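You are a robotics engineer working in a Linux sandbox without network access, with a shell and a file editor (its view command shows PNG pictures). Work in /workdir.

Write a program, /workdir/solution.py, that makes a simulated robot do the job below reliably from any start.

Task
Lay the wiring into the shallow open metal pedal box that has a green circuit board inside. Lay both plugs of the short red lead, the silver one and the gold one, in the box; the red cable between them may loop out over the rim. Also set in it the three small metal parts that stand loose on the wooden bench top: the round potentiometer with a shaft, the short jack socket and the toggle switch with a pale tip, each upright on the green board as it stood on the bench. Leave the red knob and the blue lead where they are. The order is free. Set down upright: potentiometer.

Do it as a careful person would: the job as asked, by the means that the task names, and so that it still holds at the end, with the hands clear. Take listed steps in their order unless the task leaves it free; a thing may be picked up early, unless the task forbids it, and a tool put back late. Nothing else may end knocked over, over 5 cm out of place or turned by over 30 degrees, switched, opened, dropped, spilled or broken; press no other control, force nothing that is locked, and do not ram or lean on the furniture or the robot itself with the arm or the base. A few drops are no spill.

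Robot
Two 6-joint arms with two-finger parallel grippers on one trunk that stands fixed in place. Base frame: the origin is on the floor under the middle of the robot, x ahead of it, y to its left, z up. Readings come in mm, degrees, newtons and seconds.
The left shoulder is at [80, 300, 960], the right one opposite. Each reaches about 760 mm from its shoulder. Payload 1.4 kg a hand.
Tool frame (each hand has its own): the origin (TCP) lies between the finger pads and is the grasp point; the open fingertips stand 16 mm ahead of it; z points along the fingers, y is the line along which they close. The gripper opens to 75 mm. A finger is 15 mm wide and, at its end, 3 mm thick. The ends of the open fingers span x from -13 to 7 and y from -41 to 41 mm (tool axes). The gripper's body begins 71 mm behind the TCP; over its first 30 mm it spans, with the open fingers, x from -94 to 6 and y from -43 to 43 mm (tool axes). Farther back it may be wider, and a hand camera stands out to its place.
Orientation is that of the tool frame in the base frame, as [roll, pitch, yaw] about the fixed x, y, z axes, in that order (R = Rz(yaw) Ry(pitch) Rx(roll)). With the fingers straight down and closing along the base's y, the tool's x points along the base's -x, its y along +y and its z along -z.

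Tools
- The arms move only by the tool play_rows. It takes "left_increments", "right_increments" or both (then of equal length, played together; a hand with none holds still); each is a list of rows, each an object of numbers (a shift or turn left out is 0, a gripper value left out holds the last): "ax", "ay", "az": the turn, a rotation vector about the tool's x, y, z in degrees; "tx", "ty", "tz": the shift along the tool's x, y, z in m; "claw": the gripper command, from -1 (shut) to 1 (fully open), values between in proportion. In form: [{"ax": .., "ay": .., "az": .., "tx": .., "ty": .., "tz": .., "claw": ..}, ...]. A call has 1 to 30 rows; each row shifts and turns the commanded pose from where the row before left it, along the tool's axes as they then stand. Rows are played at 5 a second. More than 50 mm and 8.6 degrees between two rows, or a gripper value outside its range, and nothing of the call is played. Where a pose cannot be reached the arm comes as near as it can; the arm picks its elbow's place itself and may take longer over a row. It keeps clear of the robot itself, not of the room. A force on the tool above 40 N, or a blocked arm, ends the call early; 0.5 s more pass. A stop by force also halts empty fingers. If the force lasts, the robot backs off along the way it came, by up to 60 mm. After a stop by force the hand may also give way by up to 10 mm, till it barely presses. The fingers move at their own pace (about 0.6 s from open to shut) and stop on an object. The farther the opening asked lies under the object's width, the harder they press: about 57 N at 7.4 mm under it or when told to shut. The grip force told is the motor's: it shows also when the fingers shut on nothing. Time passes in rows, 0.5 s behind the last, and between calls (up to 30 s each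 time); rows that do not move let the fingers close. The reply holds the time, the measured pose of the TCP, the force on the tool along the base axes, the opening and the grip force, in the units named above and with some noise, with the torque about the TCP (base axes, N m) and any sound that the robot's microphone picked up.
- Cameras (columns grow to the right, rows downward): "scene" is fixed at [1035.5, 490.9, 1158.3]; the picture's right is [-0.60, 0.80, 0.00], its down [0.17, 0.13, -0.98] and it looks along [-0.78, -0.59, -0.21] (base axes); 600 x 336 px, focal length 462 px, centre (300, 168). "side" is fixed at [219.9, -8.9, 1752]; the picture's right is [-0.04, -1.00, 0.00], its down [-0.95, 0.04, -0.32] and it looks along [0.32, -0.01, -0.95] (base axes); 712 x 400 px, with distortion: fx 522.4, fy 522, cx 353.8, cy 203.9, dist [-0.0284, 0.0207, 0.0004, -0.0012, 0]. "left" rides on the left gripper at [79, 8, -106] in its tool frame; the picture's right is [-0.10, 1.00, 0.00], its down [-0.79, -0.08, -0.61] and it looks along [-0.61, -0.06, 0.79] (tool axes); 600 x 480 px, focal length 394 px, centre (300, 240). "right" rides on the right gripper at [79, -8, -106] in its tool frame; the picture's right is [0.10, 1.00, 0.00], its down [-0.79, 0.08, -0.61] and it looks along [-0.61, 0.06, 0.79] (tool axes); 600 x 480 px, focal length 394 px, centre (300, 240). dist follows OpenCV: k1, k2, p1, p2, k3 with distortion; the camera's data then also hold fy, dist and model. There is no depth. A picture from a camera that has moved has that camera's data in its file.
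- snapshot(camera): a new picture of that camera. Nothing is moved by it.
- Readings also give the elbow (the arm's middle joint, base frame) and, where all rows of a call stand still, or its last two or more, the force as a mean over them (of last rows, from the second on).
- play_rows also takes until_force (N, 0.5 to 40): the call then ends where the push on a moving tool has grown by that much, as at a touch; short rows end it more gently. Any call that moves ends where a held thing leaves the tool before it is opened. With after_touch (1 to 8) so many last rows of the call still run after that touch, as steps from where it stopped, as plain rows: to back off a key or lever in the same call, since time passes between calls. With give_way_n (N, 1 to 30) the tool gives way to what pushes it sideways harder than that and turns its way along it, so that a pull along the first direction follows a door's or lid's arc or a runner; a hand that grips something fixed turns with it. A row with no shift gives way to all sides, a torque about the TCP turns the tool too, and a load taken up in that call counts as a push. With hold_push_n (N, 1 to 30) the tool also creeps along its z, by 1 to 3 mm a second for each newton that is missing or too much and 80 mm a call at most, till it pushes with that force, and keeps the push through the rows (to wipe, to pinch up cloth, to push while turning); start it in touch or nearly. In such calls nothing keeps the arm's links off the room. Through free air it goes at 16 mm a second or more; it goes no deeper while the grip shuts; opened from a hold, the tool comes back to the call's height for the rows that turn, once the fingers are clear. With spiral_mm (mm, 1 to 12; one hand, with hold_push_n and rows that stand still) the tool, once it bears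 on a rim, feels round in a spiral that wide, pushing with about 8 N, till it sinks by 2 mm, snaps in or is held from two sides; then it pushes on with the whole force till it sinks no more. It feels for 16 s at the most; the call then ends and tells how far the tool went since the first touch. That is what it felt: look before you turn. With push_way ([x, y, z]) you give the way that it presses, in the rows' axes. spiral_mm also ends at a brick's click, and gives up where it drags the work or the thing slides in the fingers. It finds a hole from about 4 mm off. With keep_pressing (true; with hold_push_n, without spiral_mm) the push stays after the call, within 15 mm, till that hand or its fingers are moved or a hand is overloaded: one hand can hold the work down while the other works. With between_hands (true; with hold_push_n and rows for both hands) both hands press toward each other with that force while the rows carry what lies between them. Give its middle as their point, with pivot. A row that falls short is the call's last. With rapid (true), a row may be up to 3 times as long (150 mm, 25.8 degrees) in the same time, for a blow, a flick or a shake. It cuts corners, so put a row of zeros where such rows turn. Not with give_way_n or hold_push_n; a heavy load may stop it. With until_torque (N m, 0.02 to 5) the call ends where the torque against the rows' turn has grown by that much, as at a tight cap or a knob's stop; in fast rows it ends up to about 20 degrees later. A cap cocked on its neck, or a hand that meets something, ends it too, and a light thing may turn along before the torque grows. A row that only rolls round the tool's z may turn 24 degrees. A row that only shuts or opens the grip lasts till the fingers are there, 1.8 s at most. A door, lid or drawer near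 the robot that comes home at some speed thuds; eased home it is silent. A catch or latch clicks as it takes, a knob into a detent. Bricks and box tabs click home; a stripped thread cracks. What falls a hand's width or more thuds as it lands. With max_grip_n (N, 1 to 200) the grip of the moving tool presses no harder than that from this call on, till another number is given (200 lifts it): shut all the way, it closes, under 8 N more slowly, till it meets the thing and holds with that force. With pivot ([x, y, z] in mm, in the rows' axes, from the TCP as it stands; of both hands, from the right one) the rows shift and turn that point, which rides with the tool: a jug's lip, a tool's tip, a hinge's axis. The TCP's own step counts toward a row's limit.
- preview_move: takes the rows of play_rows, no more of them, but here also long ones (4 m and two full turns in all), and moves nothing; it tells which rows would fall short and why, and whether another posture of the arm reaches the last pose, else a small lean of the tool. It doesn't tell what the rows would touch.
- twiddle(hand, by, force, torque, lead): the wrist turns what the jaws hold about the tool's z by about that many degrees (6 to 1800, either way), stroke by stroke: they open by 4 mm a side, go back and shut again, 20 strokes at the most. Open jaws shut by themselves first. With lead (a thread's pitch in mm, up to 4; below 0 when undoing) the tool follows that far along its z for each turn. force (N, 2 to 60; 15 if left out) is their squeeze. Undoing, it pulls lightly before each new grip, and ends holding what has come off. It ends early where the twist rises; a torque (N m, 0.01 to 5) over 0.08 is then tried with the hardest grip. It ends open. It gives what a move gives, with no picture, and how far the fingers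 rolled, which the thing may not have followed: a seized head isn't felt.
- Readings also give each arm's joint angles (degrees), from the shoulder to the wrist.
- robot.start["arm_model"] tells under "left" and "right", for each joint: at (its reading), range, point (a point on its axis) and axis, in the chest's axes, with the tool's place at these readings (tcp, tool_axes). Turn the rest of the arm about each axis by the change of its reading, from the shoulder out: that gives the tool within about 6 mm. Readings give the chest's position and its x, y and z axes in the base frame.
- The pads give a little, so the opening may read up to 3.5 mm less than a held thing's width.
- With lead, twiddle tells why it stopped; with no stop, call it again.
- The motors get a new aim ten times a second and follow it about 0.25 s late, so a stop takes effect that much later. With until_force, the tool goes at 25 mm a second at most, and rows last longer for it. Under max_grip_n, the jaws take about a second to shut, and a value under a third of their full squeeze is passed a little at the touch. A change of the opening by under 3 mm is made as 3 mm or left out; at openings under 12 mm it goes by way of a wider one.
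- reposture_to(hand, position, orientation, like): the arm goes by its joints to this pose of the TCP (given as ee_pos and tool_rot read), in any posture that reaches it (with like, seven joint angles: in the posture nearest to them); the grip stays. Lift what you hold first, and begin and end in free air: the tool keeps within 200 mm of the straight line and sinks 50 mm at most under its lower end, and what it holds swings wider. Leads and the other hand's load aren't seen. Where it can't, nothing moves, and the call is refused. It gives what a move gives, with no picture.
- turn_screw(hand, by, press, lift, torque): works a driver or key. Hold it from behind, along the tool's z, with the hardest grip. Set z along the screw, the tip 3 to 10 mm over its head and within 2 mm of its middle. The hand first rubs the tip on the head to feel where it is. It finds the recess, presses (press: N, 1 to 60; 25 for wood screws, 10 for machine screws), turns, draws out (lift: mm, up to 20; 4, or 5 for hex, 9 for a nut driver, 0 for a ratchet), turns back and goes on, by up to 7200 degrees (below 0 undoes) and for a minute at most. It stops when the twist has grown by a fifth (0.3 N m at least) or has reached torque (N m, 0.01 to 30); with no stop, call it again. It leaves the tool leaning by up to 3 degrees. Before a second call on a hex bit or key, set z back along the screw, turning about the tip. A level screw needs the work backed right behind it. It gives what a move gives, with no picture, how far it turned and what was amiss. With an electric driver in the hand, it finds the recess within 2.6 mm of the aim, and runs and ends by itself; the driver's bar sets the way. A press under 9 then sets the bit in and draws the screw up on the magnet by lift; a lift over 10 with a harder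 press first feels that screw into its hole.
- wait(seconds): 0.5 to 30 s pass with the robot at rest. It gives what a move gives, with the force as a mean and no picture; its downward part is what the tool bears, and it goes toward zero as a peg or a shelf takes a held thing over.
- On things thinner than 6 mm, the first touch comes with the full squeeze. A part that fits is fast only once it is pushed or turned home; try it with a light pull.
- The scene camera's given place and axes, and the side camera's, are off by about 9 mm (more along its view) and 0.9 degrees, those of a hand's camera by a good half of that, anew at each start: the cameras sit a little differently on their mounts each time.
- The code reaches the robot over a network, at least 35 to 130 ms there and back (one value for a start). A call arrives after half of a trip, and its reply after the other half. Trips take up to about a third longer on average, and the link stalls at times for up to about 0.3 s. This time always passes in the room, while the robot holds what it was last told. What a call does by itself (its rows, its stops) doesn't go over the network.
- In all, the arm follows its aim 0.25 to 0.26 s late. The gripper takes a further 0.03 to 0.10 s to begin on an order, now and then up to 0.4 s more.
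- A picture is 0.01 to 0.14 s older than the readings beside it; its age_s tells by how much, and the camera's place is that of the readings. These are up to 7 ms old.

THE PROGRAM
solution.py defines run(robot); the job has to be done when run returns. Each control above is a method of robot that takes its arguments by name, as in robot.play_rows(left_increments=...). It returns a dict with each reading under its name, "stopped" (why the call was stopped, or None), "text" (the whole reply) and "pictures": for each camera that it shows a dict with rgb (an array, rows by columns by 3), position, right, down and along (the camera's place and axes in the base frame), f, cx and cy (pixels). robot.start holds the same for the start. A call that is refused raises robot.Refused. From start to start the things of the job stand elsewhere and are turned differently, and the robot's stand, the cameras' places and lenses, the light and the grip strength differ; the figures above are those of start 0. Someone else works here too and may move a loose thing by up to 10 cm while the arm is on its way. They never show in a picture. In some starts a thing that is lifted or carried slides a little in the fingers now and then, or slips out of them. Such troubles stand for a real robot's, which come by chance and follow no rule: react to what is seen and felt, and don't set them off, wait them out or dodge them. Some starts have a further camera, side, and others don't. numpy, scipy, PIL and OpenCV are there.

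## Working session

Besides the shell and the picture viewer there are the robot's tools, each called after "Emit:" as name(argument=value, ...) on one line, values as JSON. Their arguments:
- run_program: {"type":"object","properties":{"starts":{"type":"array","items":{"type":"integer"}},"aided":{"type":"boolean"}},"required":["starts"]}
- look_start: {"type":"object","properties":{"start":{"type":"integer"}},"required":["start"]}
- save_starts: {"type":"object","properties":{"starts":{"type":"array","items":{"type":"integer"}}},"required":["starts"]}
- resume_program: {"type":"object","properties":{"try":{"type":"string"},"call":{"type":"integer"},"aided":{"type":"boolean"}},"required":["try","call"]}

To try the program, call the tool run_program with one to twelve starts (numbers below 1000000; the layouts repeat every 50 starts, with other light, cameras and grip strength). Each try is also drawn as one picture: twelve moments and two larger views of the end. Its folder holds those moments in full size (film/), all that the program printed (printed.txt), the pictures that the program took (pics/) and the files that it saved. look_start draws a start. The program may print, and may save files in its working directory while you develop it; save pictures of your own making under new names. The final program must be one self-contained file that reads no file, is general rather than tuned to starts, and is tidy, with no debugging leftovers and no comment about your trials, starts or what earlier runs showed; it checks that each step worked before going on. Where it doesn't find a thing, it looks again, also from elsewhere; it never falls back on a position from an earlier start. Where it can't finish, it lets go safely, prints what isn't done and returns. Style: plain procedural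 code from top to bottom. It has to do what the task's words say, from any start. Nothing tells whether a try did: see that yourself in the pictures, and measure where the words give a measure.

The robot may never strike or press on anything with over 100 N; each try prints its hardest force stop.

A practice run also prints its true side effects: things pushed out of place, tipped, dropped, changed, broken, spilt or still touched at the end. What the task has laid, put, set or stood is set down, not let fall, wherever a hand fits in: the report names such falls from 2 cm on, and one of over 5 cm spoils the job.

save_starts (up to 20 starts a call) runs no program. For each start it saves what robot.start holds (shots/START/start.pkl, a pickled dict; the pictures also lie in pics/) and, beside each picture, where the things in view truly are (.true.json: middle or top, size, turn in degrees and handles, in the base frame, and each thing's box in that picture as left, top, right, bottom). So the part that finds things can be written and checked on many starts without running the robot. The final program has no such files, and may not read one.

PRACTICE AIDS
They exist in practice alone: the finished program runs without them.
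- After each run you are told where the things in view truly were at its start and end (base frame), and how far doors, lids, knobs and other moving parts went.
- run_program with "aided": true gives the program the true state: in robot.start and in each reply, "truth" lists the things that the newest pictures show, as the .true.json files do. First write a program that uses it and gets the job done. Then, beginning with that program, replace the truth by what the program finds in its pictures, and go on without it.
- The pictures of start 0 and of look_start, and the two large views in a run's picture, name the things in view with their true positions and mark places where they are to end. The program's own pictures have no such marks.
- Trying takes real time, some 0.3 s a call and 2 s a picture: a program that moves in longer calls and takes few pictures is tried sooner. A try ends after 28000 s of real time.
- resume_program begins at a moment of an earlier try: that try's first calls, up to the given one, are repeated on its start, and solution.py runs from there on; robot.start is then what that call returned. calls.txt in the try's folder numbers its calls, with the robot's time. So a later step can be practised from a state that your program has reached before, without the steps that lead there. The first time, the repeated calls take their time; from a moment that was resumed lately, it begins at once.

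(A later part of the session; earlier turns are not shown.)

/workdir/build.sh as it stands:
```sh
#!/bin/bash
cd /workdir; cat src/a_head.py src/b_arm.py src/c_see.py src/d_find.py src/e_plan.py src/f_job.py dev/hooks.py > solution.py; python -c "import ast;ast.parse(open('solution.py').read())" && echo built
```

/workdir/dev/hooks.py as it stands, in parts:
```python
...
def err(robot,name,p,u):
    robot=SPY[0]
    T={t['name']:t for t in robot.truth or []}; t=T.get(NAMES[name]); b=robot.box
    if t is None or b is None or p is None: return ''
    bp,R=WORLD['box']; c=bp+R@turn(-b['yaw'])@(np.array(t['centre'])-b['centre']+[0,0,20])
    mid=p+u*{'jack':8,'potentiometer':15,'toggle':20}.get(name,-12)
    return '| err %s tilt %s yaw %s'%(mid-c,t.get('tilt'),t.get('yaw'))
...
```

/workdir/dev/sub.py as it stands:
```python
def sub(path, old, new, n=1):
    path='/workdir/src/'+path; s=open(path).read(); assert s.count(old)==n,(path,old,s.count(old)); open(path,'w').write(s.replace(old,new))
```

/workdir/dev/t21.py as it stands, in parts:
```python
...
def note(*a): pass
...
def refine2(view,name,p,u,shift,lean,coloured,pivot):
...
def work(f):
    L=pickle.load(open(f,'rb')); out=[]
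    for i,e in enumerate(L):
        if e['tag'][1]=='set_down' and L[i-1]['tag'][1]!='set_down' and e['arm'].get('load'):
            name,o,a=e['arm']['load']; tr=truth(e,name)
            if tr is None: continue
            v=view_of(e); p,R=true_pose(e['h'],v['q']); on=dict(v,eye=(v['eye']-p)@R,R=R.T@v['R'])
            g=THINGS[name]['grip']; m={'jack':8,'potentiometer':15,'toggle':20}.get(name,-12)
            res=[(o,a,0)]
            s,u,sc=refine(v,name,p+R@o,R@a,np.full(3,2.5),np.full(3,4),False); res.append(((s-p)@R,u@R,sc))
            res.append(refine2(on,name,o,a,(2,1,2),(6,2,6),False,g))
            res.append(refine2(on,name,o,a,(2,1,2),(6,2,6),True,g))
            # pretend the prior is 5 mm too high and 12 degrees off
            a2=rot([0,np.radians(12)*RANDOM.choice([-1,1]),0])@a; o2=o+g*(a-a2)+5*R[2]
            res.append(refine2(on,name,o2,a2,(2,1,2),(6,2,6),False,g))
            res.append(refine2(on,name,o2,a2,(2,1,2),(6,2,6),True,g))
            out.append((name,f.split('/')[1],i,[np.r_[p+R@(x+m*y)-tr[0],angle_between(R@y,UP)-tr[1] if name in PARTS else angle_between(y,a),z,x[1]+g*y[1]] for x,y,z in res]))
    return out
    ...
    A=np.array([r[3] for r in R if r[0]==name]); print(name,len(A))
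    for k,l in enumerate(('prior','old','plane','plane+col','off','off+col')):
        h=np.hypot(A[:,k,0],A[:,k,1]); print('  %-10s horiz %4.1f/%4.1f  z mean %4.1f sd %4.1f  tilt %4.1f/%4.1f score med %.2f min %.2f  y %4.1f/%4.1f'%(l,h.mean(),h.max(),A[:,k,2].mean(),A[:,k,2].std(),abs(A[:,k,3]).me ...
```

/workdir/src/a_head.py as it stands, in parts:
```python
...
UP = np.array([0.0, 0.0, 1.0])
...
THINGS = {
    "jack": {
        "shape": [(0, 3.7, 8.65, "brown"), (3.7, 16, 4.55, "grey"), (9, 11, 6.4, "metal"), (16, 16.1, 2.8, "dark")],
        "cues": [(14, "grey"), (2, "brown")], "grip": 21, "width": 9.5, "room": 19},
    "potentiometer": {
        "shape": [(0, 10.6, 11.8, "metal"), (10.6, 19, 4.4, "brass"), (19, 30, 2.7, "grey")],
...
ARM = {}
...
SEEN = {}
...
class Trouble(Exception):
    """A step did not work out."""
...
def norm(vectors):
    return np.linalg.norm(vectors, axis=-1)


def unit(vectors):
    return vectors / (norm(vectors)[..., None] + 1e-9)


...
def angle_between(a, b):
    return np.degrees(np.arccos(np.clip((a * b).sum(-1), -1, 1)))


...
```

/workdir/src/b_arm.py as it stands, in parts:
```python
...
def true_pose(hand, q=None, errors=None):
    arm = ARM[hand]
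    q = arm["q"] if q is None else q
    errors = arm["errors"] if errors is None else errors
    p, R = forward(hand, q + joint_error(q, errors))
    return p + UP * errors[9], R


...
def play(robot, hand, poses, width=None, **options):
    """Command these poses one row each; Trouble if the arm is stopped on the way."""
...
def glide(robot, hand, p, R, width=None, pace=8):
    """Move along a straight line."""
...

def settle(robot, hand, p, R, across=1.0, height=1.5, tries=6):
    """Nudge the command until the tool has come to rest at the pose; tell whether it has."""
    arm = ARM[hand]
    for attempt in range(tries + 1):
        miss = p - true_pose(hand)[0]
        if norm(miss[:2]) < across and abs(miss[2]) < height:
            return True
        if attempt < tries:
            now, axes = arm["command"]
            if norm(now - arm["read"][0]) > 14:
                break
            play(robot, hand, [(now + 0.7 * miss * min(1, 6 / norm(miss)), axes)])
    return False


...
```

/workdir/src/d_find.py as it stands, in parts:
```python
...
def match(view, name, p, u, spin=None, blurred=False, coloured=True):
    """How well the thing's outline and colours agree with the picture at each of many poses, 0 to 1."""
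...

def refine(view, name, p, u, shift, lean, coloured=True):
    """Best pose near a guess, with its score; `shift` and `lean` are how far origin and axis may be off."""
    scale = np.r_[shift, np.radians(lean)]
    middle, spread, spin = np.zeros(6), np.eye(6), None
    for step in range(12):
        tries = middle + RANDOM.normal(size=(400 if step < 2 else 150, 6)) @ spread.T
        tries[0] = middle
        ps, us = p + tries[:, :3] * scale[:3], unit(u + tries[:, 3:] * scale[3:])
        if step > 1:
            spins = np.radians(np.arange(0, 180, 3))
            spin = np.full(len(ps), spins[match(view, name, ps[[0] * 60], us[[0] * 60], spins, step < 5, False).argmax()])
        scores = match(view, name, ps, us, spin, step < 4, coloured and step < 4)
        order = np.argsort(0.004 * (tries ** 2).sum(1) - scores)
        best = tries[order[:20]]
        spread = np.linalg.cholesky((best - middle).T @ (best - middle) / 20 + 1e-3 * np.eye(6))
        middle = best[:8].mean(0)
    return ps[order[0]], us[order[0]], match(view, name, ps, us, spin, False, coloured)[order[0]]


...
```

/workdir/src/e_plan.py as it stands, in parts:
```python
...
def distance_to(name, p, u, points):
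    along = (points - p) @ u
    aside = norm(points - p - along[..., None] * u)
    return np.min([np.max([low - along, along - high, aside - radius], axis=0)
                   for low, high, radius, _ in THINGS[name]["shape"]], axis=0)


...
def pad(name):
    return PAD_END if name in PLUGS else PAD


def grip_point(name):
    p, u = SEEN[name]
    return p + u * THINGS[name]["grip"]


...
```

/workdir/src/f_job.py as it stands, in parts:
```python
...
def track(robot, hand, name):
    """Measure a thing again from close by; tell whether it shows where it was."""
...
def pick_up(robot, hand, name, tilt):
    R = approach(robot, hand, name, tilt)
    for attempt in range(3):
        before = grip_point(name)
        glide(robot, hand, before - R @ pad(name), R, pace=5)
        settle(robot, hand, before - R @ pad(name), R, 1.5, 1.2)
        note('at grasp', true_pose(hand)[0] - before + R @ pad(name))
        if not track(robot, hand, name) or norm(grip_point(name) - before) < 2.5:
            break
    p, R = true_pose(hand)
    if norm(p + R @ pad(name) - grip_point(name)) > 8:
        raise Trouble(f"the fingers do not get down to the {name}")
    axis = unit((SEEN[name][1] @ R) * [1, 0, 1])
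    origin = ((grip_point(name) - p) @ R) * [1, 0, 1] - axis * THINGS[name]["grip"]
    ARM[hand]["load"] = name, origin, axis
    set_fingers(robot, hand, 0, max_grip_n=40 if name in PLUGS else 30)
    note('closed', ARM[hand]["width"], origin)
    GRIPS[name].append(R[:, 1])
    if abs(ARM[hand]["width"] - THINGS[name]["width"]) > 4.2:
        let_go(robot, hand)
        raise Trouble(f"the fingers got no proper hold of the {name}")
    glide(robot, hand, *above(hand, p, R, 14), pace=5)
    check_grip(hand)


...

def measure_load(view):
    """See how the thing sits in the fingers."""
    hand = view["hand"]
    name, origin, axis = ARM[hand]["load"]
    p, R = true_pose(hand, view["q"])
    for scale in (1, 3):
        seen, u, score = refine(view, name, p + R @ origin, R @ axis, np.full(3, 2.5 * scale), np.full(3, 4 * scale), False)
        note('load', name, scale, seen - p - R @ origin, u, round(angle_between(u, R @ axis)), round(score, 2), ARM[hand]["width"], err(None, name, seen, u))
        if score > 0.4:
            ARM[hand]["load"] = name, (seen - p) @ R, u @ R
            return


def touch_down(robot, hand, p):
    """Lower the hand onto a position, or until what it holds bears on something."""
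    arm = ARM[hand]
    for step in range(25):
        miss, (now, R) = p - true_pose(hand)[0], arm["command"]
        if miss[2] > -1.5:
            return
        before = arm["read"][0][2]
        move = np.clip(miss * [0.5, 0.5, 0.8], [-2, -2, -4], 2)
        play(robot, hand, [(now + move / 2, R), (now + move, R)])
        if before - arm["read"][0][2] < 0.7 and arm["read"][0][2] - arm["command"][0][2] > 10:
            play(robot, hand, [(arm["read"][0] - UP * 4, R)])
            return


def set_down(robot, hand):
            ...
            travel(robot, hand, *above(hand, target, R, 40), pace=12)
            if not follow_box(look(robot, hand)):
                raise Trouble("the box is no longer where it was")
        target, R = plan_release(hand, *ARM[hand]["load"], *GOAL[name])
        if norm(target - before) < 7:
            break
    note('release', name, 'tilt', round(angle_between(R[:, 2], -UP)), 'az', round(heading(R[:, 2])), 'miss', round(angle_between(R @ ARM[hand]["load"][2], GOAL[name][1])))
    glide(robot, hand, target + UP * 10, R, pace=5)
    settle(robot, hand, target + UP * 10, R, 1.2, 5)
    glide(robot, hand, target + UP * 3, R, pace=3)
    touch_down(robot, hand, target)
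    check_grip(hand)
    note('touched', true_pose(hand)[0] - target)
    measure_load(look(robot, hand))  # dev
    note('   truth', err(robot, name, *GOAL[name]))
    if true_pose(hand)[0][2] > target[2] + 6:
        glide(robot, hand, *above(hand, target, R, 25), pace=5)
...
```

```bash
cd /workdir && python - <<'E'
s=open('dev/t21.py').read()
a=s.index("            res.append(refine2(on,name,o,a,(2,1,2),(6,2,6),False,g))"); b=s.index("            out.append(")
s=s[:a]+'''            for off in (0,7):
                for shift,col in (((1.5,1.5,4),False),((1.5,1.5,4),True)):
                    s,u,sc=refine(v,name,p+R@o+UP*off,R@a,shift,np.full(3,3),col); res.append(((s-p)@R,u@R,sc))
'''+s[b:]
s=s.replace("('prior','old','plane','plane+col','off','off+col')","('prior','old','tall','tall+col','off','off+col')")
open('dev/t21.py','w').write(s)
E
OMP_NUM_THREADS=1 python dev/t21.py
```

```text
jack 27
  prior      horiz  2.9/ 8.0  z mean -0.1 sd  1.8  tilt  0.3/ 1.4 score med 0.00 min 0.00  y  0.0/ 0.0
  old        horiz  2.9/ 7.3  z mean -0.7 sd  0.8  tilt  0.8/ 2.4 score med 0.57 min 0.39  y  0.5/ 1.5
  tall       horiz  2.9/ 7.6  z mean -0.7 sd  0.8  tilt  0.6/ 1.7 score med 0.57 min 0.38  y  0.5/ 1.5
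  tall+col   horiz  2.8/ 7.5  z mean -0.7 sd  0.7  tilt  0.6/ 1.7 score med 0.54 min 0.20  y  0.5/ 1.6
  off        horiz  3.0/ 7.5  z mean  0.6 sd  3.7  tilt  0.8/ 2.4 score med 0.54 min 0.28  y  0.4/ 1.5
  off+col    horiz  2.9/ 7.4  z mean -0.0 sd  2.9  tilt  0.8/ 2.0 score med 0.53 min 0.11  y  0.5/ 1.6
potentiometer 21
  prior      horiz  2.9/ 8.4  z mean -0.4 sd  1.2  tilt  0.4/ 0.9 score med 0.00 min 0.00  y  0.0/ 0.0
  old        horiz  3.3/ 9.2  z mean -0.7 sd  0.8  tilt  1.1/ 3.7 score med 0.58 min 0.47  y  0.5/ 1.2
  tall       horiz  3.2/ 9.2  z mean -0.7 sd  0.8  tilt  1.0/ 3.6 score med 0.57 min 0.46  y  0.5/ 1.2
  tall+col   horiz  3.2/ 9.4  z mean -0.7 sd  0.8  tilt  1.0/ 3.7 score med 0.56 min 0.36  y  0.6/ 1.2
  off        horiz  3.0/ 9.3  z mean -0.6 sd  0.8  tilt  1.1/ 4.0 score med 0.58 min 0.46  y  0.5/ 1.2
  off+col    horiz  2.9/ 9.3  z mean -0.6 sd  0.7  tilt  1.2/ 3.8 score med 0.54 min 0.35  y  0.5/ 1.2
toggle 24
  prior      horiz  3.3/ 8.7  z mean -0.4 sd  2.8  tilt  0.6/ 1.6 score med 0.00 min 0.00  y  0.0/ 0.0
  old        horiz  4.3/ 9.8  z mean -1.1 sd  0.8  tilt  0.8/ 2.6 score med 0.57 min 0.47  y  0.6/ 1.5
  tall       horiz  4.2/ 9.8  z mean -1.1 sd  0.9  tilt  0.8/ 2.2 score med 0.56 min 0.47  y  0.6/ 1.5
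  tall+col   horiz  3.9/ 9.8  z mean -0.9 sd  0.7  tilt  0.9/ 2.3 score med 0.43 min 0.31  y  0.6/ 1.4
  off        horiz  4.0/ 9.7  z mean  0.1 sd  4.9  tilt  1.0/ 2.7 score med 0.56 min 0.34  y  0.6/ 1.5
  off+col    horiz  3.8/10.0  z mean  0.2 sd  4.9  tilt  1.0/ 3.0 score med 0.39 min 0.31  y  0.5/ 1.3
silver plug 25
  prior      horiz  3.8/15.6  z mean  0.6 sd  1.0  tilt  0.0/ 0.0 score med 0.00 min 0.00  y  0.0/ 0.0
  old        horiz  3.3/15.3  z mean  0.9 sd  0.7  tilt  0.9/ 4.1 score med 0.58 min 0.50  y  0.6/ 1.5
  tall       horiz  3.3/15.1  z mean  1.0 sd  0.7  tilt  0.9/ 4.1 score med 0.58 min 0.49  y  0.6/ 1.6
  tall+col   horiz  3.5/15.6  z mean  1.0 sd  0.7  tilt  0.9/ 4.2 score med 0.43 min 0.31  y  0.6/ 1.5
  off        horiz  3.4/14.8  z mean  2.2 sd  3.8  tilt  1.1/ 4.2 score med 0.58 min 0.38  y  0.6/ 1.5
  off+col    horiz  3.4/15.2  z mean  3.4 sd  4.9  tilt  1.7/ 9.4 score med 0.43 min 0.29  y  0.6/ 1.6
gold plug 24
  prior      horiz  2.5/ 7.6  z mean -0.3 sd  1.4  tilt  0.0/ 0.0 score med 0.00 min 0.00  y  0.0/ 0.0
  old        horiz  2.4/ 6.3  z mean  0.3 sd  0.9  tilt  1.4/ 5.6 score med 0.66 min 0.51  y  0.6/ 2.5
  tall       horiz  2.3/ 6.3  z mean  0.3 sd  0.8  tilt  1.3/ 5.6 score med 0.66 min 0.48  y  0.6/ 1.9
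  tall+col   horiz  2.4/ 5.9  z mean  0.2 sd  0.9  tilt  1.2/ 4.0 score med 0.47 min 0.32  y  0.6/ 2.4
  off        horiz  2.2/ 5.6  z mean  0.4 sd  0.9  tilt  1.3/ 5.6 score med 0.66 min 0.51  y  0.6/ 2.4
  off+col    horiz  2.3/ 5.6  z mean  0.3 sd  0.9  tilt  1.3/ 4.3 score med 0.47 min 0.34  y  0.6/ 2.4
```

```bash
cd /workdir && python - <<'E'
import sys; sys.path.insert(0,'dev')
from sub import sub
s=open('src/f_job.py').read()
a=s.index('def measure_load(view):'); b=s.index('def touch_down(')
s=s[:a]+'''def measure_load(view):
    """See how the thing sits in the fingers; a match that does not lie between them is ignored."""
    hand = view["hand"]
    name, origin, axis = ARM[hand]["load"]
    p, R = true_pose(hand, view["q"])
    seen, u, score = refine(view, name, p + R @ origin, R @ axis, (1.5, 1.5, 4), (3, 3, 3))
    note('load', name, 1, seen - p - R @ origin, u, round(angle_between(u, R @ axis)), round(score, 2), ARM[hand]["width"], err(None, name, seen, u))
    if score > 0.3 and distance_to(name, seen, u, p + R @ pad(name) * [1, 1, 1]) < 7:
        ARM[hand]["load"] = name, (seen - p) @ R, u @ R


'''+s[b:]
s=s.replace('''    if score > 0.3 and distance_to(name, seen, u, p + R @ pad(name) * [1, 1, 1]) < 7:
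        ARM[hand]["load"] = name, (seen - p) @ R, u @ R
''','''    origin, axis = (seen - p) @ R, u @ R
    if score > 0.3 and (abs(origin + axis * THINGS[name]["grip"] - pad(name)) < [12, 3.5, 12]).all():
        ARM[hand]["load"] = name, origin, axis
''')
a=s.index('    for attempt in range(3):\n        before = grip_point(name)\n        glide'); b=s.index('    axis = unit((SEEN[name][1] @ R)')
s=s[:a]+'''    for attempt in range(3):
        target = grip_point(name) - R @ pad(name)
        if attempt:
            glide(robot, hand, target + UP * 14, R, pace=5)
        glide(robot, hand, target, R, pace=5)
        settle(robot, hand, target, R, 1.5, 1.2)
        note('at grasp', true_pose(hand)[0] - target)
        track(robot, hand, name)
        miss = grip_point(name) - R @ pad(name) - true_pose(hand)[0]
        if norm(miss[:2]) < 3.5 and abs(miss[2]) < 3:
            break
    if norm(miss) > 7:
        raise Trouble(f"the fingers do not get down to the {name}")
    p, R = true_pose(hand)
'''+s[b:]
open('src/f_job.py','w').write(s)
sub('d_find.py','def refine(view, name, p, u, shift, lean, coloured=True):','def refine(view, name, p, u, shift, lean):')
sub('d_find.py','spin, step < 4, coloured and step < 4)','spin, step < 4, step < 4)')
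sub('d_find.py','match(view, name, ps, us, spin, False, coloured)[order[0]]','match(view, name, ps, us, spin)[order[0]]')
sub('b_arm.py','''    """Nudge the command until the tool has come to rest at the pose; tell whether it has."""
    arm = ARM[hand]
    for attempt in range(tries + 1):
        miss = p - true_pose(hand)[0]
        if norm(miss[:2]) < across and abs(miss[2]) < height:
            return True
        if attempt < tries:
            now, axes = arm["command"]
            if norm(now - arm["read"][0]) > 14:
                break
            play(robot, hand, [(now + 0.7 * miss * min(1, 6 / norm(miss)), axes)])
    return False
''','''    """Nudge the command until the tool rests at a position; never upward, where friction makes it leap."""
    arm = ARM[hand]
    for attempt in range(6):
        miss, (now, R) = np.minimum(p - true_pose(hand)[0], [np.inf, np.inf, 0]), arm["command"]
        if norm(miss[:2]) < across and -miss[2] < height or norm(now - arm["read"][0]) > 14:
            return
        play(robot, hand, [(now + 0.7 * miss * min(1, 6 / norm(miss)), R)])
''')
sub('b_arm.py','def settle(robot, hand, p, R, across=1.0, height=1.5, tries=6):','def settle(robot, hand, p, across, height):')
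sub('f_job.py','settle(robot, hand, target, R, 1.5, 1.2)','settle(robot, hand, target, 1.5, 1.2)')
sub('f_job.py','settle(robot, hand, target + UP * 10, R, 1.2, 5)','settle(robot, hand, target + UP * 10, 1.2, 5)')
E
grep -n "settle(" src/*; ./build.sh
```

```text
src/b_arm.py:164:def settle(robot, hand, p, across, height):
src/f_job.py:131:        settle(robot, hand, target, 1.5, 1.2)
src/f_job.py:207:    settle(robot, hand, target + UP * 10, 1.2, 5)
built
```

Emit:
run_program(starts=[30,51,53,54,56,75], aided=true)

```text
start 30: the program ran to its end; ended at 337 s after 243 calls; force stops 0; side effects: none; picture: runs/022_start30/film.png
truly, at the start (base frame, mm): red lead silver plug middle [513.0, -135.0, 867.0], turned -90.0 degrees; open pedal chassis middle [548.0, -1.0, 880.0], turned -178.0 degrees; red lead gold plug middle [513.0, -195.0, 867.0], turned 90.0 degrees; potentiometer middle [487.0, 159.0, 875.0], turned 132.0 degrees; spare jack middle [680.0, 147.0, 868.0], turned 42.0 degrees; spare toggle middle [604.0, 250.0, 880.0], turned -79.0 degrees; blue lead silver plug middle [513.0, -275.0, 867.0], turned -90.0 degrees; spare knob middle [520.0, 280.0, 867.0], turned 90.0 degrees; blue lead gold plug middle [513.0, -335.0, 867.0], turned 90.0 degrees; rechargeable battery middle [550.0, -455.0, 889.0], turned -90.0 degrees; blue lead middle [625.0, -299.0, 864.0]; rechargeable battery middle [550.0, -485.0, 889.0], turned -90.0 degrees; battery holder middle [550.0, -500.0, 871.0], turned -90.0 degrees; rechargeable battery middle [550.0, -515.0, 889.0], turned -90.0 degrees; red lead middle [625.0, -159.0, 864.0]; rechargeable battery middle [550.0, -545.0, 889.0], turned -90.0 degrees
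truly, at the end (base frame, mm): red lead silver plug middle [561.0, -1.0, 896.0], turned 106.0 degrees; open pedal chassis middle [548.0, -1.0, 880.0], turned -178.0 degrees; red lead gold plug middle [562.0, -26.0, 897.0], turned 66.0 degrees; potentiometer middle [535.0, 13.0, 903.0], turned 123.0 degrees; spare jack middle [560.0, 26.0, 896.0], turned 43.0 degrees; spare toggle middle [510.0, -3.0, 908.0], turned -105.0 degrees; blue lead gold plug middle [513.0, -335.0, 867.0], turned 90.0 degrees; blue lead silver plug middle [513.0, -275.0, 867.0], turned -90.0 degrees; spare knob middle [520.0, 280.0, 867.0], turned 90.0 degrees; rechargeable battery middle [550.0, -455.0, 889.0], turned -90.0 degrees; rechargeable battery middle [550.0, -485.0, 889.0], turned -90.0 degrees; rechargeable battery middle [550.0, -515.0, 889.0], turned -90.0 degrees; battery holder middle [550.0, -500.0, 871.0], turned -90.0 degrees; rechargeable battery middle [550.0, -545.0, 889.0], turned -90.0 degrees; blue lead middle [625.0, -299.0, 864.0]; guitar pickup middle [540.0, -670.0, 869.0], turned -100.0 degrees
truly, parts that move: tuner power switch turns from -12 (shut) to 12 (open) degrees: -12 at the start, -12 to -12 on the way, -12 at the end; guitar volume knob turns from 0 (shut) to 300 (open) degrees: 300 at the start, 300 to 300 on the way, 300 at the end; guitar tone knob turns from 0 (shut) to 300 (open) degrees: 300 at the start, 300 to 300 on the way, 300 at the end
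Trouble: the fingers got no proper hold of the jack
Trouble: the fingers got no proper hold of the jack
Trouble: the fingers got no proper hold of the jack
Trouble: the fingers got no proper hold of the jack
The jack is in the box.
The potentiometer is in the box.
The toggle is in the box.
The silver plug is in the box.
The gold plug is in the box.

start 51: the program ran to its end; ended at 210 s after 144 calls; force stops 0; side effects: none; picture: runs/022_start51/film.png
truly, at the start (base frame, mm): red lead silver plug middle [513.0, -135.0, 867.0], turned -90.0 degrees; open pedal chassis middle [540.0, 35.0, 880.0], turned 171.0 degrees; red lead gold plug middle [513.0, -195.0, 867.0], turned 90.0 degrees; potentiometer middle [614.0, 226.0, 875.0], turned -112.0 degrees; spare jack middle [538.0, 217.0, 868.0], turned 75.0 degrees; spare toggle middle [640.0, 180.0, 880.0], turned -150.0 degrees; spare knob middle [520.0, 280.0, 867.0], turned 90.0 degrees; blue lead silver plug middle [513.0, -275.0, 867.0], turned -90.0 degrees; blue lead gold plug middle [513.0, -335.0, 867.0], turned 90.0 degrees; rechargeable battery middle [550.0, -455.0, 889.0], turned -90.0 degrees; blue lead middle [625.0, -299.0, 864.0]; rechargeable battery middle [550.0, -485.0, 889.0], turned -90.0 degrees; battery holder middle [550.0, -500.0, 871.0], turned -90.0 degrees; rechargeable battery middle [550.0, -515.0, 889.0], turned -90.0 degrees; red lead middle [625.0, -159.0, 864.0]; rechargeable battery middle [550.0, -545.0, 889.0], turned -90.0 degrees
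truly, at the end (base frame, mm): red lead silver plug middle [552.0, 33.0, 896.0], turned 102.0 degrees; open pedal chassis middle [540.0, 35.0, 880.0], turned 171.0 degrees; red lead gold plug middle [550.0, 8.0, 897.0], turned 61.0 degrees; potentiometer middle [529.0, 47.0, 903.0], turned -136.0 degrees; spare jack middle [555.0, 58.0, 896.0], turned 77.0 degrees; spare toggle middle [501.0, 32.0, 908.0], turned -170.0 degrees; spare knob middle [520.0, 280.0, 867.0], turned 90.0 degrees; blue lead gold plug middle [513.0, -335.0, 867.0], turned 90.0 degrees; blue lead silver plug middle [513.0, -275.0, 867.0], turned -90.0 degrees; rechargeable battery middle [550.0, -455.0, 889.0], turned -90.0 degrees; rechargeable battery middle [550.0, -485.0, 889.0], turned -90.0 degrees; rechargeable battery middle [550.0, -515.0, 889.0], turned -90.0 degrees; battery holder middle [550.0, -500.0, 871.0], turned -90.0 degrees; rechargeable battery middle [550.0, -545.0, 889.0], turned -90.0 degrees; blue lead middle [625.0, -299.0, 864.0]; guitar pickup middle [540.0, -670.0, 869.0], turned -100.0 degrees
truly, parts that move: tuner power switch turns from -12 (shut) to 12 (open) degrees: -12 at the start, -12 to -12 on the way, -12 at the end; guitar volume knob turns from 0 (shut) to 300 (open) degrees: 300 at the start, 300 to 300 on the way, 300 at the end
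The jack is in the box.
The potentiometer is in the box.
The toggle is in the box.
The silver plug is in the box.
The gold plug is in the box.

start 53: the program ran to its end; ended at 210 s after 149 calls; force stops 0; side effects: none; picture: runs/022_start53/film.png
truly, at the start (base frame, mm): red lead silver plug middle [463.0, -185.0, 867.0], turned -90.0 degrees; open pedal chassis middle [502.0, -30.0, 880.0], turned 23.0 degrees; red lead gold plug middle [463.0, -245.0, 867.0], turned 90.0 degrees; potentiometer middle [509.0, 116.0, 875.0], turned -64.0 degrees; spare jack middle [519.0, 240.0, 868.0], turned -134.0 degrees; spare toggle middle [567.0, 221.0, 880.0], turned 153.0 degrees; blue lead silver plug middle [463.0, -325.0, 867.0], turned -90.0 degrees; spare knob middle [470.0, 230.0, 867.0], turned 90.0 degrees; blue lead gold plug middle [463.0, -385.0, 867.0], turned 90.0 degrees; blue lead middle [575.0, -349.0, 864.0]; red lead middle [575.0, -209.0, 864.0]; rechargeable battery middle [500.0, -505.0, 889.0], turned -90.0 degrees; rechargeable battery middle [500.0, -535.0, 889.0], turned -90.0 degrees; battery holder middle [500.0, -550.0, 871.0], turned -90.0 degrees; rechargeable battery middle [500.0, -565.0, 889.0], turned -90.0 degrees; guitar lead silver plug middle [681.0, -157.0, 867.0], turned 151.0 degrees
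truly, at the end (base frame, mm): red lead silver plug middle [495.0, -36.0, 896.0], turned 160.0 degrees; open pedal chassis middle [502.0, -31.0, 880.0], turned 23.0 degrees; red lead gold plug middle [504.0, -64.0, 896.0], turned 162.0 degrees; potentiometer middle [515.0, 2.0, 903.0], turned -71.0 degrees; spare jack middle [488.0, -9.0, 896.0], turned -162.0 degrees; spare toggle middle [458.0, -21.0, 908.0], turned 118.0 degrees; blue lead gold plug middle [463.0, -385.0, 867.0], turned 90.0 degrees; blue lead silver plug middle [463.0, -325.0, 867.0], turned -90.0 degrees; spare knob middle [470.0, 230.0, 867.0], turned 90.0 degrees; rechargeable battery middle [500.0, -505.0, 889.0], turned -90.0 degrees; rechargeable battery middle [500.0, -535.0, 889.0], turned -90.0 degrees; battery holder middle [500.0, -550.0, 871.0], turned -90.0 degrees; rechargeable battery middle [500.0, -565.0, 889.0], turned -90.0 degrees; blue lead middle [575.0, -349.0, 864.0]; rechargeable battery middle [500.0, -595.0, 889.0], turned -90.0 degrees; battery tester middle [680.0, -500.0, 901.0], turned -90.0 degrees
truly, parts that move: tuner power switch turns from -12 (shut) to 12 (open) degrees: -12 at the start, -12 to -12 on the way, -12 at the end
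The jack is in the box.
The potentiometer is in the box.
The toggle is in the box.
The silver plug is in the box.
The gold plug is in the box.

start 54: the program ran to its end; ended at 292 s after 195 calls; force stops 0; side effects: none; picture: runs/022_start54/film.png
truly, at the start (base frame, mm): red lead silver plug middle [513.0, -185.0, 867.0], turned -90.0 degrees; open pedal chassis middle [575.0, -71.0, 880.0], turned 176.0 degrees; red lead gold plug middle [513.0, -245.0, 867.0], turned 90.0 degrees; potentiometer middle [463.0, 222.0, 875.0], turned -10.0 degrees; spare jack middle [683.0, 247.0, 868.0], turned 25.0 degrees; spare toggle middle [569.0, 6.0, 880.0], turned -62.0 degrees; blue lead silver plug middle [513.0, -325.0, 867.0], turned -90.0 degrees; spare knob middle [520.0, 230.0, 867.0], turned 90.0 degrees; blue lead gold plug middle [513.0, -385.0, 867.0], turned 90.0 degrees; blue lead middle [625.0, -349.0, 864.0]; red lead middle [625.0, -209.0, 864.0]; rechargeable battery middle [550.0, -505.0, 889.0], turned -90.0 degrees; rechargeable battery middle [550.0, -535.0, 889.0], turned -90.0 degrees; battery holder middle [550.0, -550.0, 871.0], turned -90.0 degrees; rechargeable battery middle [550.0, -565.0, 889.0], turned -90.0 degrees; rechargeable battery middle [550.0, -595.0, 889.0], turned -90.0 degrees
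truly, at the end (base frame, mm): red lead silver plug middle [588.0, -73.0, 896.0], turned 108.0 degrees; open pedal chassis middle [575.0, -71.0, 880.0], turned 176.0 degrees; red lead gold plug middle [585.0, -99.0, 897.0], turned 67.0 degrees; potentiometer middle [559.0, -58.0, 903.0], turned -36.0 degrees; spare jack middle [588.0, -47.0, 896.0], turned -6.0 degrees; spare toggle middle [537.0, -75.0, 908.0], turned -60.0 degrees; blue lead gold plug middle [513.0, -385.0, 867.0], turned 90.0 degrees; blue lead silver plug middle [513.0, -325.0, 867.0], turned -90.0 degrees; spare knob middle [520.0, 230.0, 867.0], turned 90.0 degrees; rechargeable battery middle [550.0, -505.0, 889.0], turned -90.0 degrees; rechargeable battery middle [550.0, -535.0, 889.0], turned -90.0 degrees; battery holder middle [550.0, -550.0, 871.0], turned -90.0 degrees; rechargeable battery middle [550.0, -565.0, 889.0], turned -90.0 degrees; blue lead middle [625.0, -349.0, 864.0]; rechargeable battery middle [550.0, -595.0, 889.0], turned -90.0 degrees; guitar pickup middle [540.0, -720.0, 869.0], turned -100.0 degrees
truly, parts that move: tuner power switch turns from -12 (shut) to 12 (open) degrees: -12 at the start, -12 to -12 on the way, -12 at the end; guitar sixth string slides from 0 (shut) to 3 (open) mm: -0 at the start, -0 to -0 on the way, -0 at the end; guitar fifth string slides from 0 (shut) to 3 (open) mm: -0 at the start, -0 to -0 on the way, -0 at the end; guitar fourth string slides from 0 (shut) to 3 (open) mm: -0 at the start, -0 to -0 on the way, -0 at the end; guitar volume knob turns from 0 (shut) to 300 (open) degrees: 300 at the start, 300 to 300 on the way, 300 at the end
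Trouble: the fingers got no proper hold of the jack
Trouble: the fingers got no proper hold of the jack
Trouble: the fingers got no proper hold of the jack
The jack is in the box.
The potentiometer is in the box.
The toggle is in the box.
The silver plug is in the box.
The gold plug is in the box.

start 56: the program ran to its end; ended at 228 s after 156 calls; force stops 0; side effects: none; picture: runs/022_start56/film.png
truly, at the start (base frame, mm): red lead silver plug middle [513.0, -185.0, 867.0], turned -90.0 degrees; open pedal chassis middle [502.0, -14.0, 880.0], turned -103.0 degrees; red lead gold plug middle [513.0, -245.0, 867.0], turned 90.0 degrees; potentiometer middle [532.0, 103.0, 875.0], turned -26.0 degrees; spare jack middle [560.0, 227.0, 868.0], turned 145.0 degrees; spare toggle middle [665.0, 196.0, 880.0], turned -31.0 degrees; blue lead silver plug middle [513.0, -325.0, 867.0], turned -90.0 degrees; spare knob middle [520.0, 230.0, 867.0], turned 90.0 degrees; blue lead gold plug middle [513.0, -385.0, 867.0], turned 90.0 degrees; blue lead middle [625.0, -349.0, 864.0]; red lead middle [625.0, -209.0, 864.0]; rechargeable battery middle [550.0, -505.0, 889.0], turned -90.0 degrees; rechargeable battery middle [550.0, -535.0, 889.0], turned -90.0 degrees; battery holder middle [550.0, -550.0, 871.0], turned -90.0 degrees; rechargeable battery middle [550.0, -565.0, 889.0], turned -90.0 degrees; rechargeable battery middle [550.0, -595.0, 889.0], turned -90.0 degrees
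truly, at the end (base frame, mm): red lead silver plug middle [496.0, -22.0, 896.0], turned 105.0 degrees; open pedal chassis middle [502.0, -14.0, 880.0], turned -103.0 degrees; red lead gold plug middle [491.0, -51.0, 896.0], turned 87.0 degrees; potentiometer middle [504.0, 7.0, 903.0], turned -21.0 degrees; spare jack middle [480.0, -4.0, 896.0], turned 132.0 degrees; spare toggle middle [533.0, 20.0, 908.0], turned -78.0 degrees; blue lead gold plug middle [513.0, -385.0, 867.0], turned 90.0 degrees; blue lead silver plug middle [513.0, -325.0, 867.0], turned -90.0 degrees; spare knob middle [520.0, 230.0, 867.0], turned 90.0 degrees; rechargeable battery middle [550.0, -505.0, 889.0], turned -90.0 degrees; rechargeable battery middle [550.0, -535.0, 889.0], turned -90.0 degrees; battery holder middle [550.0, -550.0, 871.0], turned -90.0 degrees; rechargeable battery middle [550.0, -565.0, 889.0], turned -90.0 degrees; blue lead middle [625.0, -349.0, 864.0]; rechargeable battery middle [550.0, -595.0, 889.0], turned -90.0 degrees; guitar pickup middle [540.0, -720.0, 869.0], turned -100.0 degrees
truly, parts that move: tuner power switch turns from -12 (shut) to 12 (open) degrees: -12 at the start, -12 to -12 on the way, -12 at the end; guitar volume knob turns from 0 (shut) to 300 (open) degrees: 300 at the start, 300 to 300 on the way, 300 at the end; guitar tone knob turns from 0 (shut) to 300 (open) degrees: 300 at the start, 300 to 300 on the way, 300 at the end
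The jack is in the box.
The potentiometer is in the box.
The toggle is in the box.
The silver plug is in the box.
The gold plug is in the box.

start 75: the program ran to its end; ended at 466 s after 314 calls; force stops 0; side effects: toggle is still touched; picture: runs/022_start75/film.png
truly, at the start (base frame, mm): red lead silver plug middle [513.0, -235.0, 867.0], turned -90.0 degrees; open pedal chassis middle [600.0, -120.0, 880.0], turned 180.0 degrees; red lead gold plug middle [513.0, -295.0, 867.0], turned 90.0 degrees; potentiometer middle [573.0, -38.0, 875.0], turned -122.0 degrees; spare jack middle [498.0, 34.0, 868.0], turned -63.0 degrees; spare toggle middle [693.0, 141.0, 880.0], turned 150.0 degrees; blue lead silver plug middle [513.0, -375.0, 867.0], turned -90.0 degrees; spare knob middle [520.0, 180.0, 867.0], turned 90.0 degrees; blue lead gold plug middle [513.0, -435.0, 867.0], turned 90.0 degrees; red lead middle [625.0, -259.0, 864.0]; blue lead middle [625.0, -399.0, 864.0]; rechargeable battery middle [550.0, -555.0, 889.0], turned -90.0 degrees; rechargeable battery middle [550.0, -585.0, 889.0], turned -90.0 degrees; battery holder middle [550.0, -600.0, 871.0], turned -90.0 degrees; guitar lead silver plug middle [731.0, -207.0, 867.0], turned 151.0 degrees; rechargeable battery middle [550.0, -615.0, 889.0], turned -90.0 degrees
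truly, at the end (base frame, mm): red lead silver plug middle [609.0, -119.0, 896.0], turned 110.0 degrees; open pedal chassis middle [600.0, -120.0, 880.0], turned -180.0 degrees; red lead gold plug middle [607.0, -146.0, 896.0], turned 76.0 degrees; potentiometer middle [609.0, -94.0, 903.0], turned -128.0 degrees; spare jack middle [583.0, -108.0, 896.0], turned -65.0 degrees; spare toggle middle [302.0, 368.0, 985.0], turned 166.0 degrees; blue lead silver plug middle [513.0, -375.0, 867.0], turned -90.0 degrees; blue lead gold plug middle [513.0, -435.0, 867.0], turned 90.0 degrees; spare knob middle [520.0, 180.0, 867.0], turned 90.0 degrees; rechargeable battery middle [550.0, -555.0, 889.0], turned -90.0 degrees; rechargeable battery middle [550.0, -585.0, 889.0], turned -90.0 degrees; blue lead middle [625.0, -399.0, 864.0]; battery holder middle [550.0, -600.0, 871.0], turned -90.0 degrees; rechargeable battery middle [550.0, -615.0, 889.0], turned -90.0 degrees; rechargeable battery middle [550.0, -645.0, 889.0], turned -90.0 degrees
truly, parts that move: tuner power switch turns from -12 (shut) to 12 (open) degrees: -12 at the start, -12 to -12 on the way, -12 at the end; guitar volume knob turns from 0 (shut) to 300 (open) degrees: 300 at the start, 300 to 300 on the way, 300 at the end; guitar tone knob turns from 0 (shut) to 300 (open) degrees: 300 at the start, 300 to 300 on the way, 300 at the end; guitar sixth string slides from 0 (shut) to 3 (open) mm: -0 at the start, -0 to -0 on the way, -0 at the end; battery tester contact arm turns from 0 (shut) to 110 (open) degrees: -0 at the start, -0 to -0 on the way, -0 at the end
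Trouble: the toggle is not to be found
Trouble: the fingers got no proper hold of the toggle
Trouble: the fingers got no proper hold of the toggle
Trouble: the fingers got no proper hold of the toggle
The jack is in the box.
The potentiometer is in the box.
Not done: the toggle is not in the box.
The silver plug is in the box.
The gold plug is in the box.
```

```bash
cd /workdir && awk '/===== toggle/{f=1} /===== silver/{f=0} f' runs/022_start75/notes.txt | grep -v -E "survey|inspect| box " | cut -c1-170 | head -90
```

```text
[30] ===== toggle 130.4 86
[31] locate toggle 0 [696.4 137.2 856.1] [0. 0. 1.] 0.66 | err [ 1.   2.8 -3.9] tilt 0 yaw 150.0
[31] layout 4.2 [ 560.7 -127.2  887.5] 0
[31] grasp toggle tilt 50 50 az -14 w 29.5
[32] track toggle [-1.9  0.6  2.3] 0.41 | err [-0.8  3.4 -1.7] tilt 0 yaw 150.0
[32] at grasp [-0.1  0.6 -0.2]
[33] track toggle [-1.2  0.9 -0.1] 0.64 | err [-2.   4.3 -1.8] tilt 0 yaw 150.0
[33] closed 6.3 [24.2  0.  30.4]
[34] load toggle 1 [ 1.8 -1.6  4.3] [-0.  0.  1.] 1 0.26 6.3 | err [ 1.9 -1.3  0.5] tilt 2 yaw 128.0
[34] release toggle tilt 50 az -36 miss 0
[34] touched [ 0.   0.3 -1.6]
[35] load toggle 1 [ 1.4 -0.7  4.4] [ 0. -0.  1.] 2 0.21 6.3 | err [ 0.3 -0.6  1.7] tilt 1 yaw 128.0
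[35]    truth | err [-2.5  0.3 -0.5] tilt 1 yaw 128.0
[39] ===== jack 174.9 112
[40] locate jack 0 [ 580.4 -110.5  887.8] [0. 0. 1.] 0.56 | err [-0.1  1.  -0.2] tilt 0 yaw -65.0
[41] ===== toggle 181.8 116
[42] locate toggle 0 [ 564.9 -115.3  887.3] [0. 0. 1.] 0.2 | err [ 252.7 -483.9  -77.7] tilt 25 yaw 165.0
[43] locate toggle 25 [ 572.5 -123.2  887.7] [0. 0. 1.] 0.2 | err [ 260.3 -491.8  -77.3] tilt 25 yaw 165.0
[44] locate toggle -25 [ 592.6 -100.   887.3] [0. 0. 1.] 0.23 | err [ 280.4 -468.6  -77.7] tilt 25 yaw 165.0
[51] locate toggle 0 [ 515.4 -381.4  859.7] [0. 0. 1.] 0.35 | err [ 204.3 -750.1 -105.3] tilt 25 yaw 165.0
[52] locate toggle 25 [ 517.1 -383.9  860.5] [0. 0. 1.] 0.24 | err [ 205.9 -752.5 -104.5] tilt 25 yaw 165.0
[53] locate toggle -25 [ 429.6 -437.6  860.1] [0. 0. 1.] 0.26 | err [ 118.5 -806.2 -104.9] tilt 25 yaw 165.0
[56] TROUBLE the toggle is not to be found
[57] ===== toggle 231.0 149
[58] locate toggle 0 [ 564.  -115.5  887.5] [0. 0. 1.] 0.17 | err [ 253.  -484.3  -77.5] tilt 25 yaw 165.0
[59] locate toggle 25 [ 571.6 -124.   887.7] [0. 0. 1.] 0.14 | err [ 260.5 -492.8  -77.3] tilt 25 yaw 165.0
[60] locate toggle -25 [ 592.1 -100.   887.5] [0. 0. 1.] 0.23 | err [ 281.1 -468.8  -77.5] tilt 25 yaw 166.0
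[63] locate toggle 0 [ 518.7 -242.6  859.3] [0. 0. 1.] 0.35 | err [ 207.6 -611.4 -105.7] tilt 25 yaw 166.0
[64] locate toggle 25 [ 559.6 -142.1  887.6] [0. 0. 1.] 0.17 | err [ 248.6 -511.9  -77.4] tilt 25 yaw 166.0
[65] locate toggle -25 [ 517.7 -238.   859.2] [0. 0. 1.] 0.36 | err [ 206.7 -607.9 -105.8] tilt 25 yaw 166.0
[65] layout 4.8 [ 561.5 -129.1  887.5] 0
[65] grasp toggle tilt 36 36 az 16 w 29.5
[66] track toggle [ 0.8  3.3 -0.7] 0.04 | err [ 207.4 -604.6 -106.5] tilt 25 yaw 166.0
[67] locate toggle 0 [ 517.  -239.9  859.8] [0. 0. 1.] 0.35 | err [ 205.9 -609.7 -105.2] tilt 25 yaw 166.0
[68] locate toggle 25 [ 564.5 -132.3  887.3] [0. 0. 1.] 0.17 | err [ 253.4 -502.1  -77.7] tilt 25 yaw 166.0
[69] locate toggle -25 [ 517.2 -238.2  860. ] [0. 0. 1.] 0.35 | err [ 206.2 -608.  -105. ] tilt 25 yaw 166.0
[69] at grasp [-1.1  0.3 -3.3]
[70] track toggle [ 1.8  1.9 -1.2] 0.04 | err [ 208.  -606.2 -106.2] tilt 25 yaw 166.0
[70] at grasp [-0.9  0.3 -0.5]
[71] track toggle [-4.5  0.8 -0.6] 0.05 | err [ 201.7 -607.2 -105.6] tilt 25 yaw 166.0
[71] closed 0.0 [16.2 -0.  37.5]
[71] TROUBLE the fingers got no proper hold of the toggle
[72] ===== toggle 285.0 187
[73] locate toggle 0 [ 517.6 -242.8  860.5] [0. 0. 1.] 0.33 | err [ 210.  -613.7 -104.5] tilt 25 yaw 166.0
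[74] locate toggle 25 [ 502.8 -243.1  860.4] [0. 0. 1.] 0.15 | err [ 195.2 -614.  -104.6] tilt 25 yaw 166.0
[75] locate toggle -25 [ 516.7 -238.   859.6] [0. 0. 1.] 0.36 | err [ 209.  -608.9 -105.4] tilt 25 yaw 166.0
[75] layout 4.8 [ 560.5 -127.   887.5] 0
[75] grasp toggle tilt 36 36 az 44 w 29.5
[76] track toggle [-0.8  0.1 -0.3] 0.02 | err [ 208.3 -608.8 -105.6] tilt 25 yaw 166.0
[77] locate toggle 0 [ 513.4 -239.3  860.2] [0. 0. 1.] 0.26 | err [ 205.8 -610.2 -104.8] tilt 25 yaw 166.0
[78] locate toggle 25 [ 503.  -242.9  859.9] [0. 0. 1.] 0.16 | err [ 195.4 -613.8 -105.1] tilt 25 yaw 166.0
[79] locate toggle -25 [ 517.3 -238.   859.6] [0. 0. 1.] 0.34 | err [ 209.7 -608.8 -105.4] tilt 25 yaw 166.0
[79] at grasp [-0.5  0.5 -3.1]
[80] track toggle [-0.2 -2.9 -2.4] 0.06 | err [ 209.5 -611.8 -107.8] tilt 25 yaw 166.0
[80] at grasp [-0.1 -0.2  0.6]
[81] track toggle [ 2.2 -1.3 -3.1] 0.05 | err [ 211.9 -610.2 -108.6] tilt 25 yaw 166.0
[81] closed 0.0 [17.3  0.  38.1]
[81] TROUBLE the fingers got no proper hold of the toggle
[82] ===== toggle 330.3 216
[83] locate toggle 0 [ 507.4 -241.2  860.1] [0. 0. 1.] 0.27 | err [ 199.5 -612.5 -104.9] tilt 25 yaw 166.0
[84] locate toggle 25 [ 502.3 -243.3  860.4] [0. 0. 1.] 0.13 | err [ 194.4 -614.6 -104.6] tilt 25 yaw 166.0
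[85] locate toggle -25 [ 517.2 -238.4  859.3] [0. 0. 1.] 0.33 | err [ 209.3 -609.7 -105.7] tilt 25 yaw 166.0
[87] locate toggle 0 [ 566.  -116.5  887.6] [0. 0. 1.] 0.19 | err [ 258.1 -487.8  -77.4] tilt 25 yaw 166.0
[88] locate toggle 25 [ 569.5 -125.2  887.4] [0. 0. 1.] 0.18 | err [ 261.6 -496.5  -77.6] tilt 25 yaw 166.0
[89] locate toggle -25 [592.7 -97.7 887. ] [0. 0. 1.] 0.2 | err [ 284.9 -469.   -78. ] tilt 25 yaw 166.0
[91] locate toggle 0 [ 516.4 -242.9  859.8] [0. 0. 1.] 0.32 | err [ 208.5 -614.3 -105.2] tilt 25 yaw 166.0
[92] locate toggle 25 [ 501.3 -247.7  859.8] [0. 0. 1.] 0.14 | err [ 193.4 -619.1 -105.2] tilt 25 yaw 166.0
[93] locate toggle -25 [ 517.7 -238.   859.7] [0. 0. 1.] 0.36 | err [ 209.8 -609.4 -105.3] tilt 25 yaw 166.0
[93] layout 5.1 [ 560.2 -126.6  887.5] 0
[93] grasp toggle tilt 36 36 az -44 w 29.5
[94] track toggle [ 1.6 -0.6  0.9] 0.03 | err [ 211.4 -610.  -104.4] tilt 25 yaw 166.0
[95] locate toggle 0 [ 516.9 -241.6  860.5] [0. 0. 1.] 0.33 | err [ 209.  -612.9 -104.5] tilt 25 yaw 166.0
[96] locate toggle 25 [ 514.9 -243.   860.1] [0. 0. 1.] 0.15 | err [ 207.  -614.3 -104.9] tilt 25 yaw 166.0
[97] locate toggle -25 [ 517.2 -238.2  860. ] [0. 0. 1.] 0.38 | err [ 209.3 -609.5 -105. ] tilt 24 yaw 166.0
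[97] at grasp [ 0.2 -0.7 -2.8]
[98] track toggle [-3.1  0.9 -3.1] 0.05 | err [ 206.3 -608.6 -108.1] tilt 24 yaw 166.0
[98] closed 0.0 [15.5  0.  35. ]
[98] TROUBLE the fingers got no proper hold of the toggle
```

```bash
cd /workdir && for s in 30 54; do awk '/===== jack/{f=1} /===== pot/{f=0} f' runs/022_start$s/notes.txt | grep -E "grasp|track|closed" | cut -c1-130; echo; done
```

```text
[13] grasp jack tilt 40 44 az -14 w 31.5
[14] track jack [ 4.1 -2.7 -0.9] 0.5 | err [-2.   2.3 -1. ] tilt 0 yaw 42.0
[14] at grasp [-0.8 -0.5 -2.3]
[15] track jack [-1.1 -3.  -0.2] 0.35 | err [-3.1 -0.7 -1.2] tilt 0 yaw 42.0
[15] closed 0.0 [ 8.5 -0.  21.8]
[18] grasp jack tilt 38 48 az -2 w 31.5
[19] track jack [ 3.2  2.7 -0.8] 0.53 | err [-0.9  3.5 -0.7] tilt 0 yaw 45.0
[19] at grasp [ 0.4 -0.1 -0.8]
[20] track jack [-0.4 -0.7 -0.4] 0.41 | err [-1.3  2.8 -1. ] tilt 0 yaw 45.0
[20] closed 16.4 [11.4  0.  21.2]
[23] grasp jack tilt 38 48 az -30 w 31.5
[24] track jack [ 5.   1.8 -1.8] 0.49 | err [-0.   4.3 -1.5] tilt 0 yaw 44.0
[24] grasp jack tilt 38 48 az -29 w 31.5
[25] track jack [ 0.8  0.  -0.4] 0.47 | err [ 0.8  4.3 -1.9] tilt 0 yaw 44.0
[25] at grasp [-0.2  0.1 -0.7]
[26] track jack [-0.3 -1.4 -0.3] 0.41 | err [ 0.5  2.9 -2.1] tilt 0 yaw 44.0
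[26] closed 16.1 [10.5 -0.  22.2]
[29] grasp jack tilt 38 48 az 3 w 31.5
[30] track jack [ 4.5  2.2 -1.1] 0.51 | err [ 1.1  4.1 -1.5] tilt 0 yaw 44.0
[30] grasp jack tilt 38 48 az -1 w 31.5
[31] track jack [0.5 0.1 0.1] 0.51 | err [ 1.6  4.2 -1.4] tilt 0 yaw 44.0
[31] at grasp [-0.5  0.4 -0.8]
[32] track jack [-1.2 -1.1 -0.3] 0.44 | err [ 0.4  3.1 -1.7] tilt 0 yaw 44.0
[32] closed 15.8 [11.3  0.  21.1]
[35] grasp jack tilt 38 48 az -33 w 31.5
[36] track jack [ 5.2  2.1 -1.4] 0.52 | err [ 1.2  4.  -1.4] tilt 0 yaw 44.0
[36] grasp jack tilt 38 48 az -29 w 31.5
[37] track jack [-0.2 -3.3 -0.3] 0.48 | err [ 1.1  0.8 -1.8] tilt 0 yaw 44.0
[37] at grasp [-0.5  0.1 -3.1]
[38] track jack [-1.2 -0.1 -0. ] 0.37 | err [-0.2  0.7 -1.8] tilt 0 yaw 44.0
[38] at grasp [0.4 0.1 0.1]
[39] track jack [ 0.2  0.2 -0.1] 0.39 | err [ 0.   0.9 -1.9] tilt 0 yaw 44.0
[39] closed 7.8 [11.7 -0.  21.8]

[14] grasp jack tilt 42 42 az -5 w 31.5
[15] track jack [ 3.1  0.8 -1.6] 0.63 | err [-0.   5.  -2.5] tilt 0 yaw 25.0
[15] at grasp [-0.5  0.  -2.9]
[16] track jack [ 1.6 -1.3 -0.8] 0.56 | err [ 1.6  3.7 -3.3] tilt 0 yaw 25.0
[16] closed 16.0 [ 6.7 -0.  23.5]
[18] grasp jack tilt 42 42 az 23 w 31.5
[19] track jack [ 2.7 -1.7 -2.7] 0.72 | err [-0.3  3.2 -3.2] tilt 0 yaw 31.0
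[19] at grasp [-1.1  0.1 -3.1]
[20] track jack [-0.9 -0.8  0.3] 0.56 | err [-1.2  2.4 -2.9] tilt 0 yaw 31.0
[20] at grasp [ 0.3 -0.  -3.1]
[21] track jack [0.3 0.7 0.1] 0.55 | err [-0.9  3.2 -2.8] tilt 0 yaw 31.0
[21] at grasp [ 1.3  0.5 -3.1]
[22] track jack [0.4 0.6 0.2] 0.56 | err [-0.5  3.8 -2.6] tilt 0 yaw 31.0
[22] closed 16.2 [ 7.9  0.  20.5]
[24] grasp jack tilt 42 44 az -32 w 31.5
[25] track jack [ 2.5  0.2 -1.2] 0.56 | err [-0.8  6.  -1.8] tilt 0 yaw 25.0
[25] at grasp [-0.7  0.4 -2.8]
[26] track jack [ 0.2 -1.  -0.5] 0.42 | err [-0.6  5.  -2.3] tilt 0 yaw 25.0
[26] closed 0.0 [ 7.4 -0.  22.5]
[28] grasp jack tilt 42 42 az -1 w 31.5
[29] track jack [ 2.9 -2.5 -2.5] 0.68 | err [-1.5  1.5 -2.2] tilt 0 yaw 25.0
[29] at grasp [-0.7  0.1 -1.9]
[30] track jack [ 1.8 -0.6 -0.9] 0.5 | err [ 0.3  0.8 -3. ] tilt 0 yaw 25.0
[30] closed 8.0 [ 7.1  0.  24.5]
```

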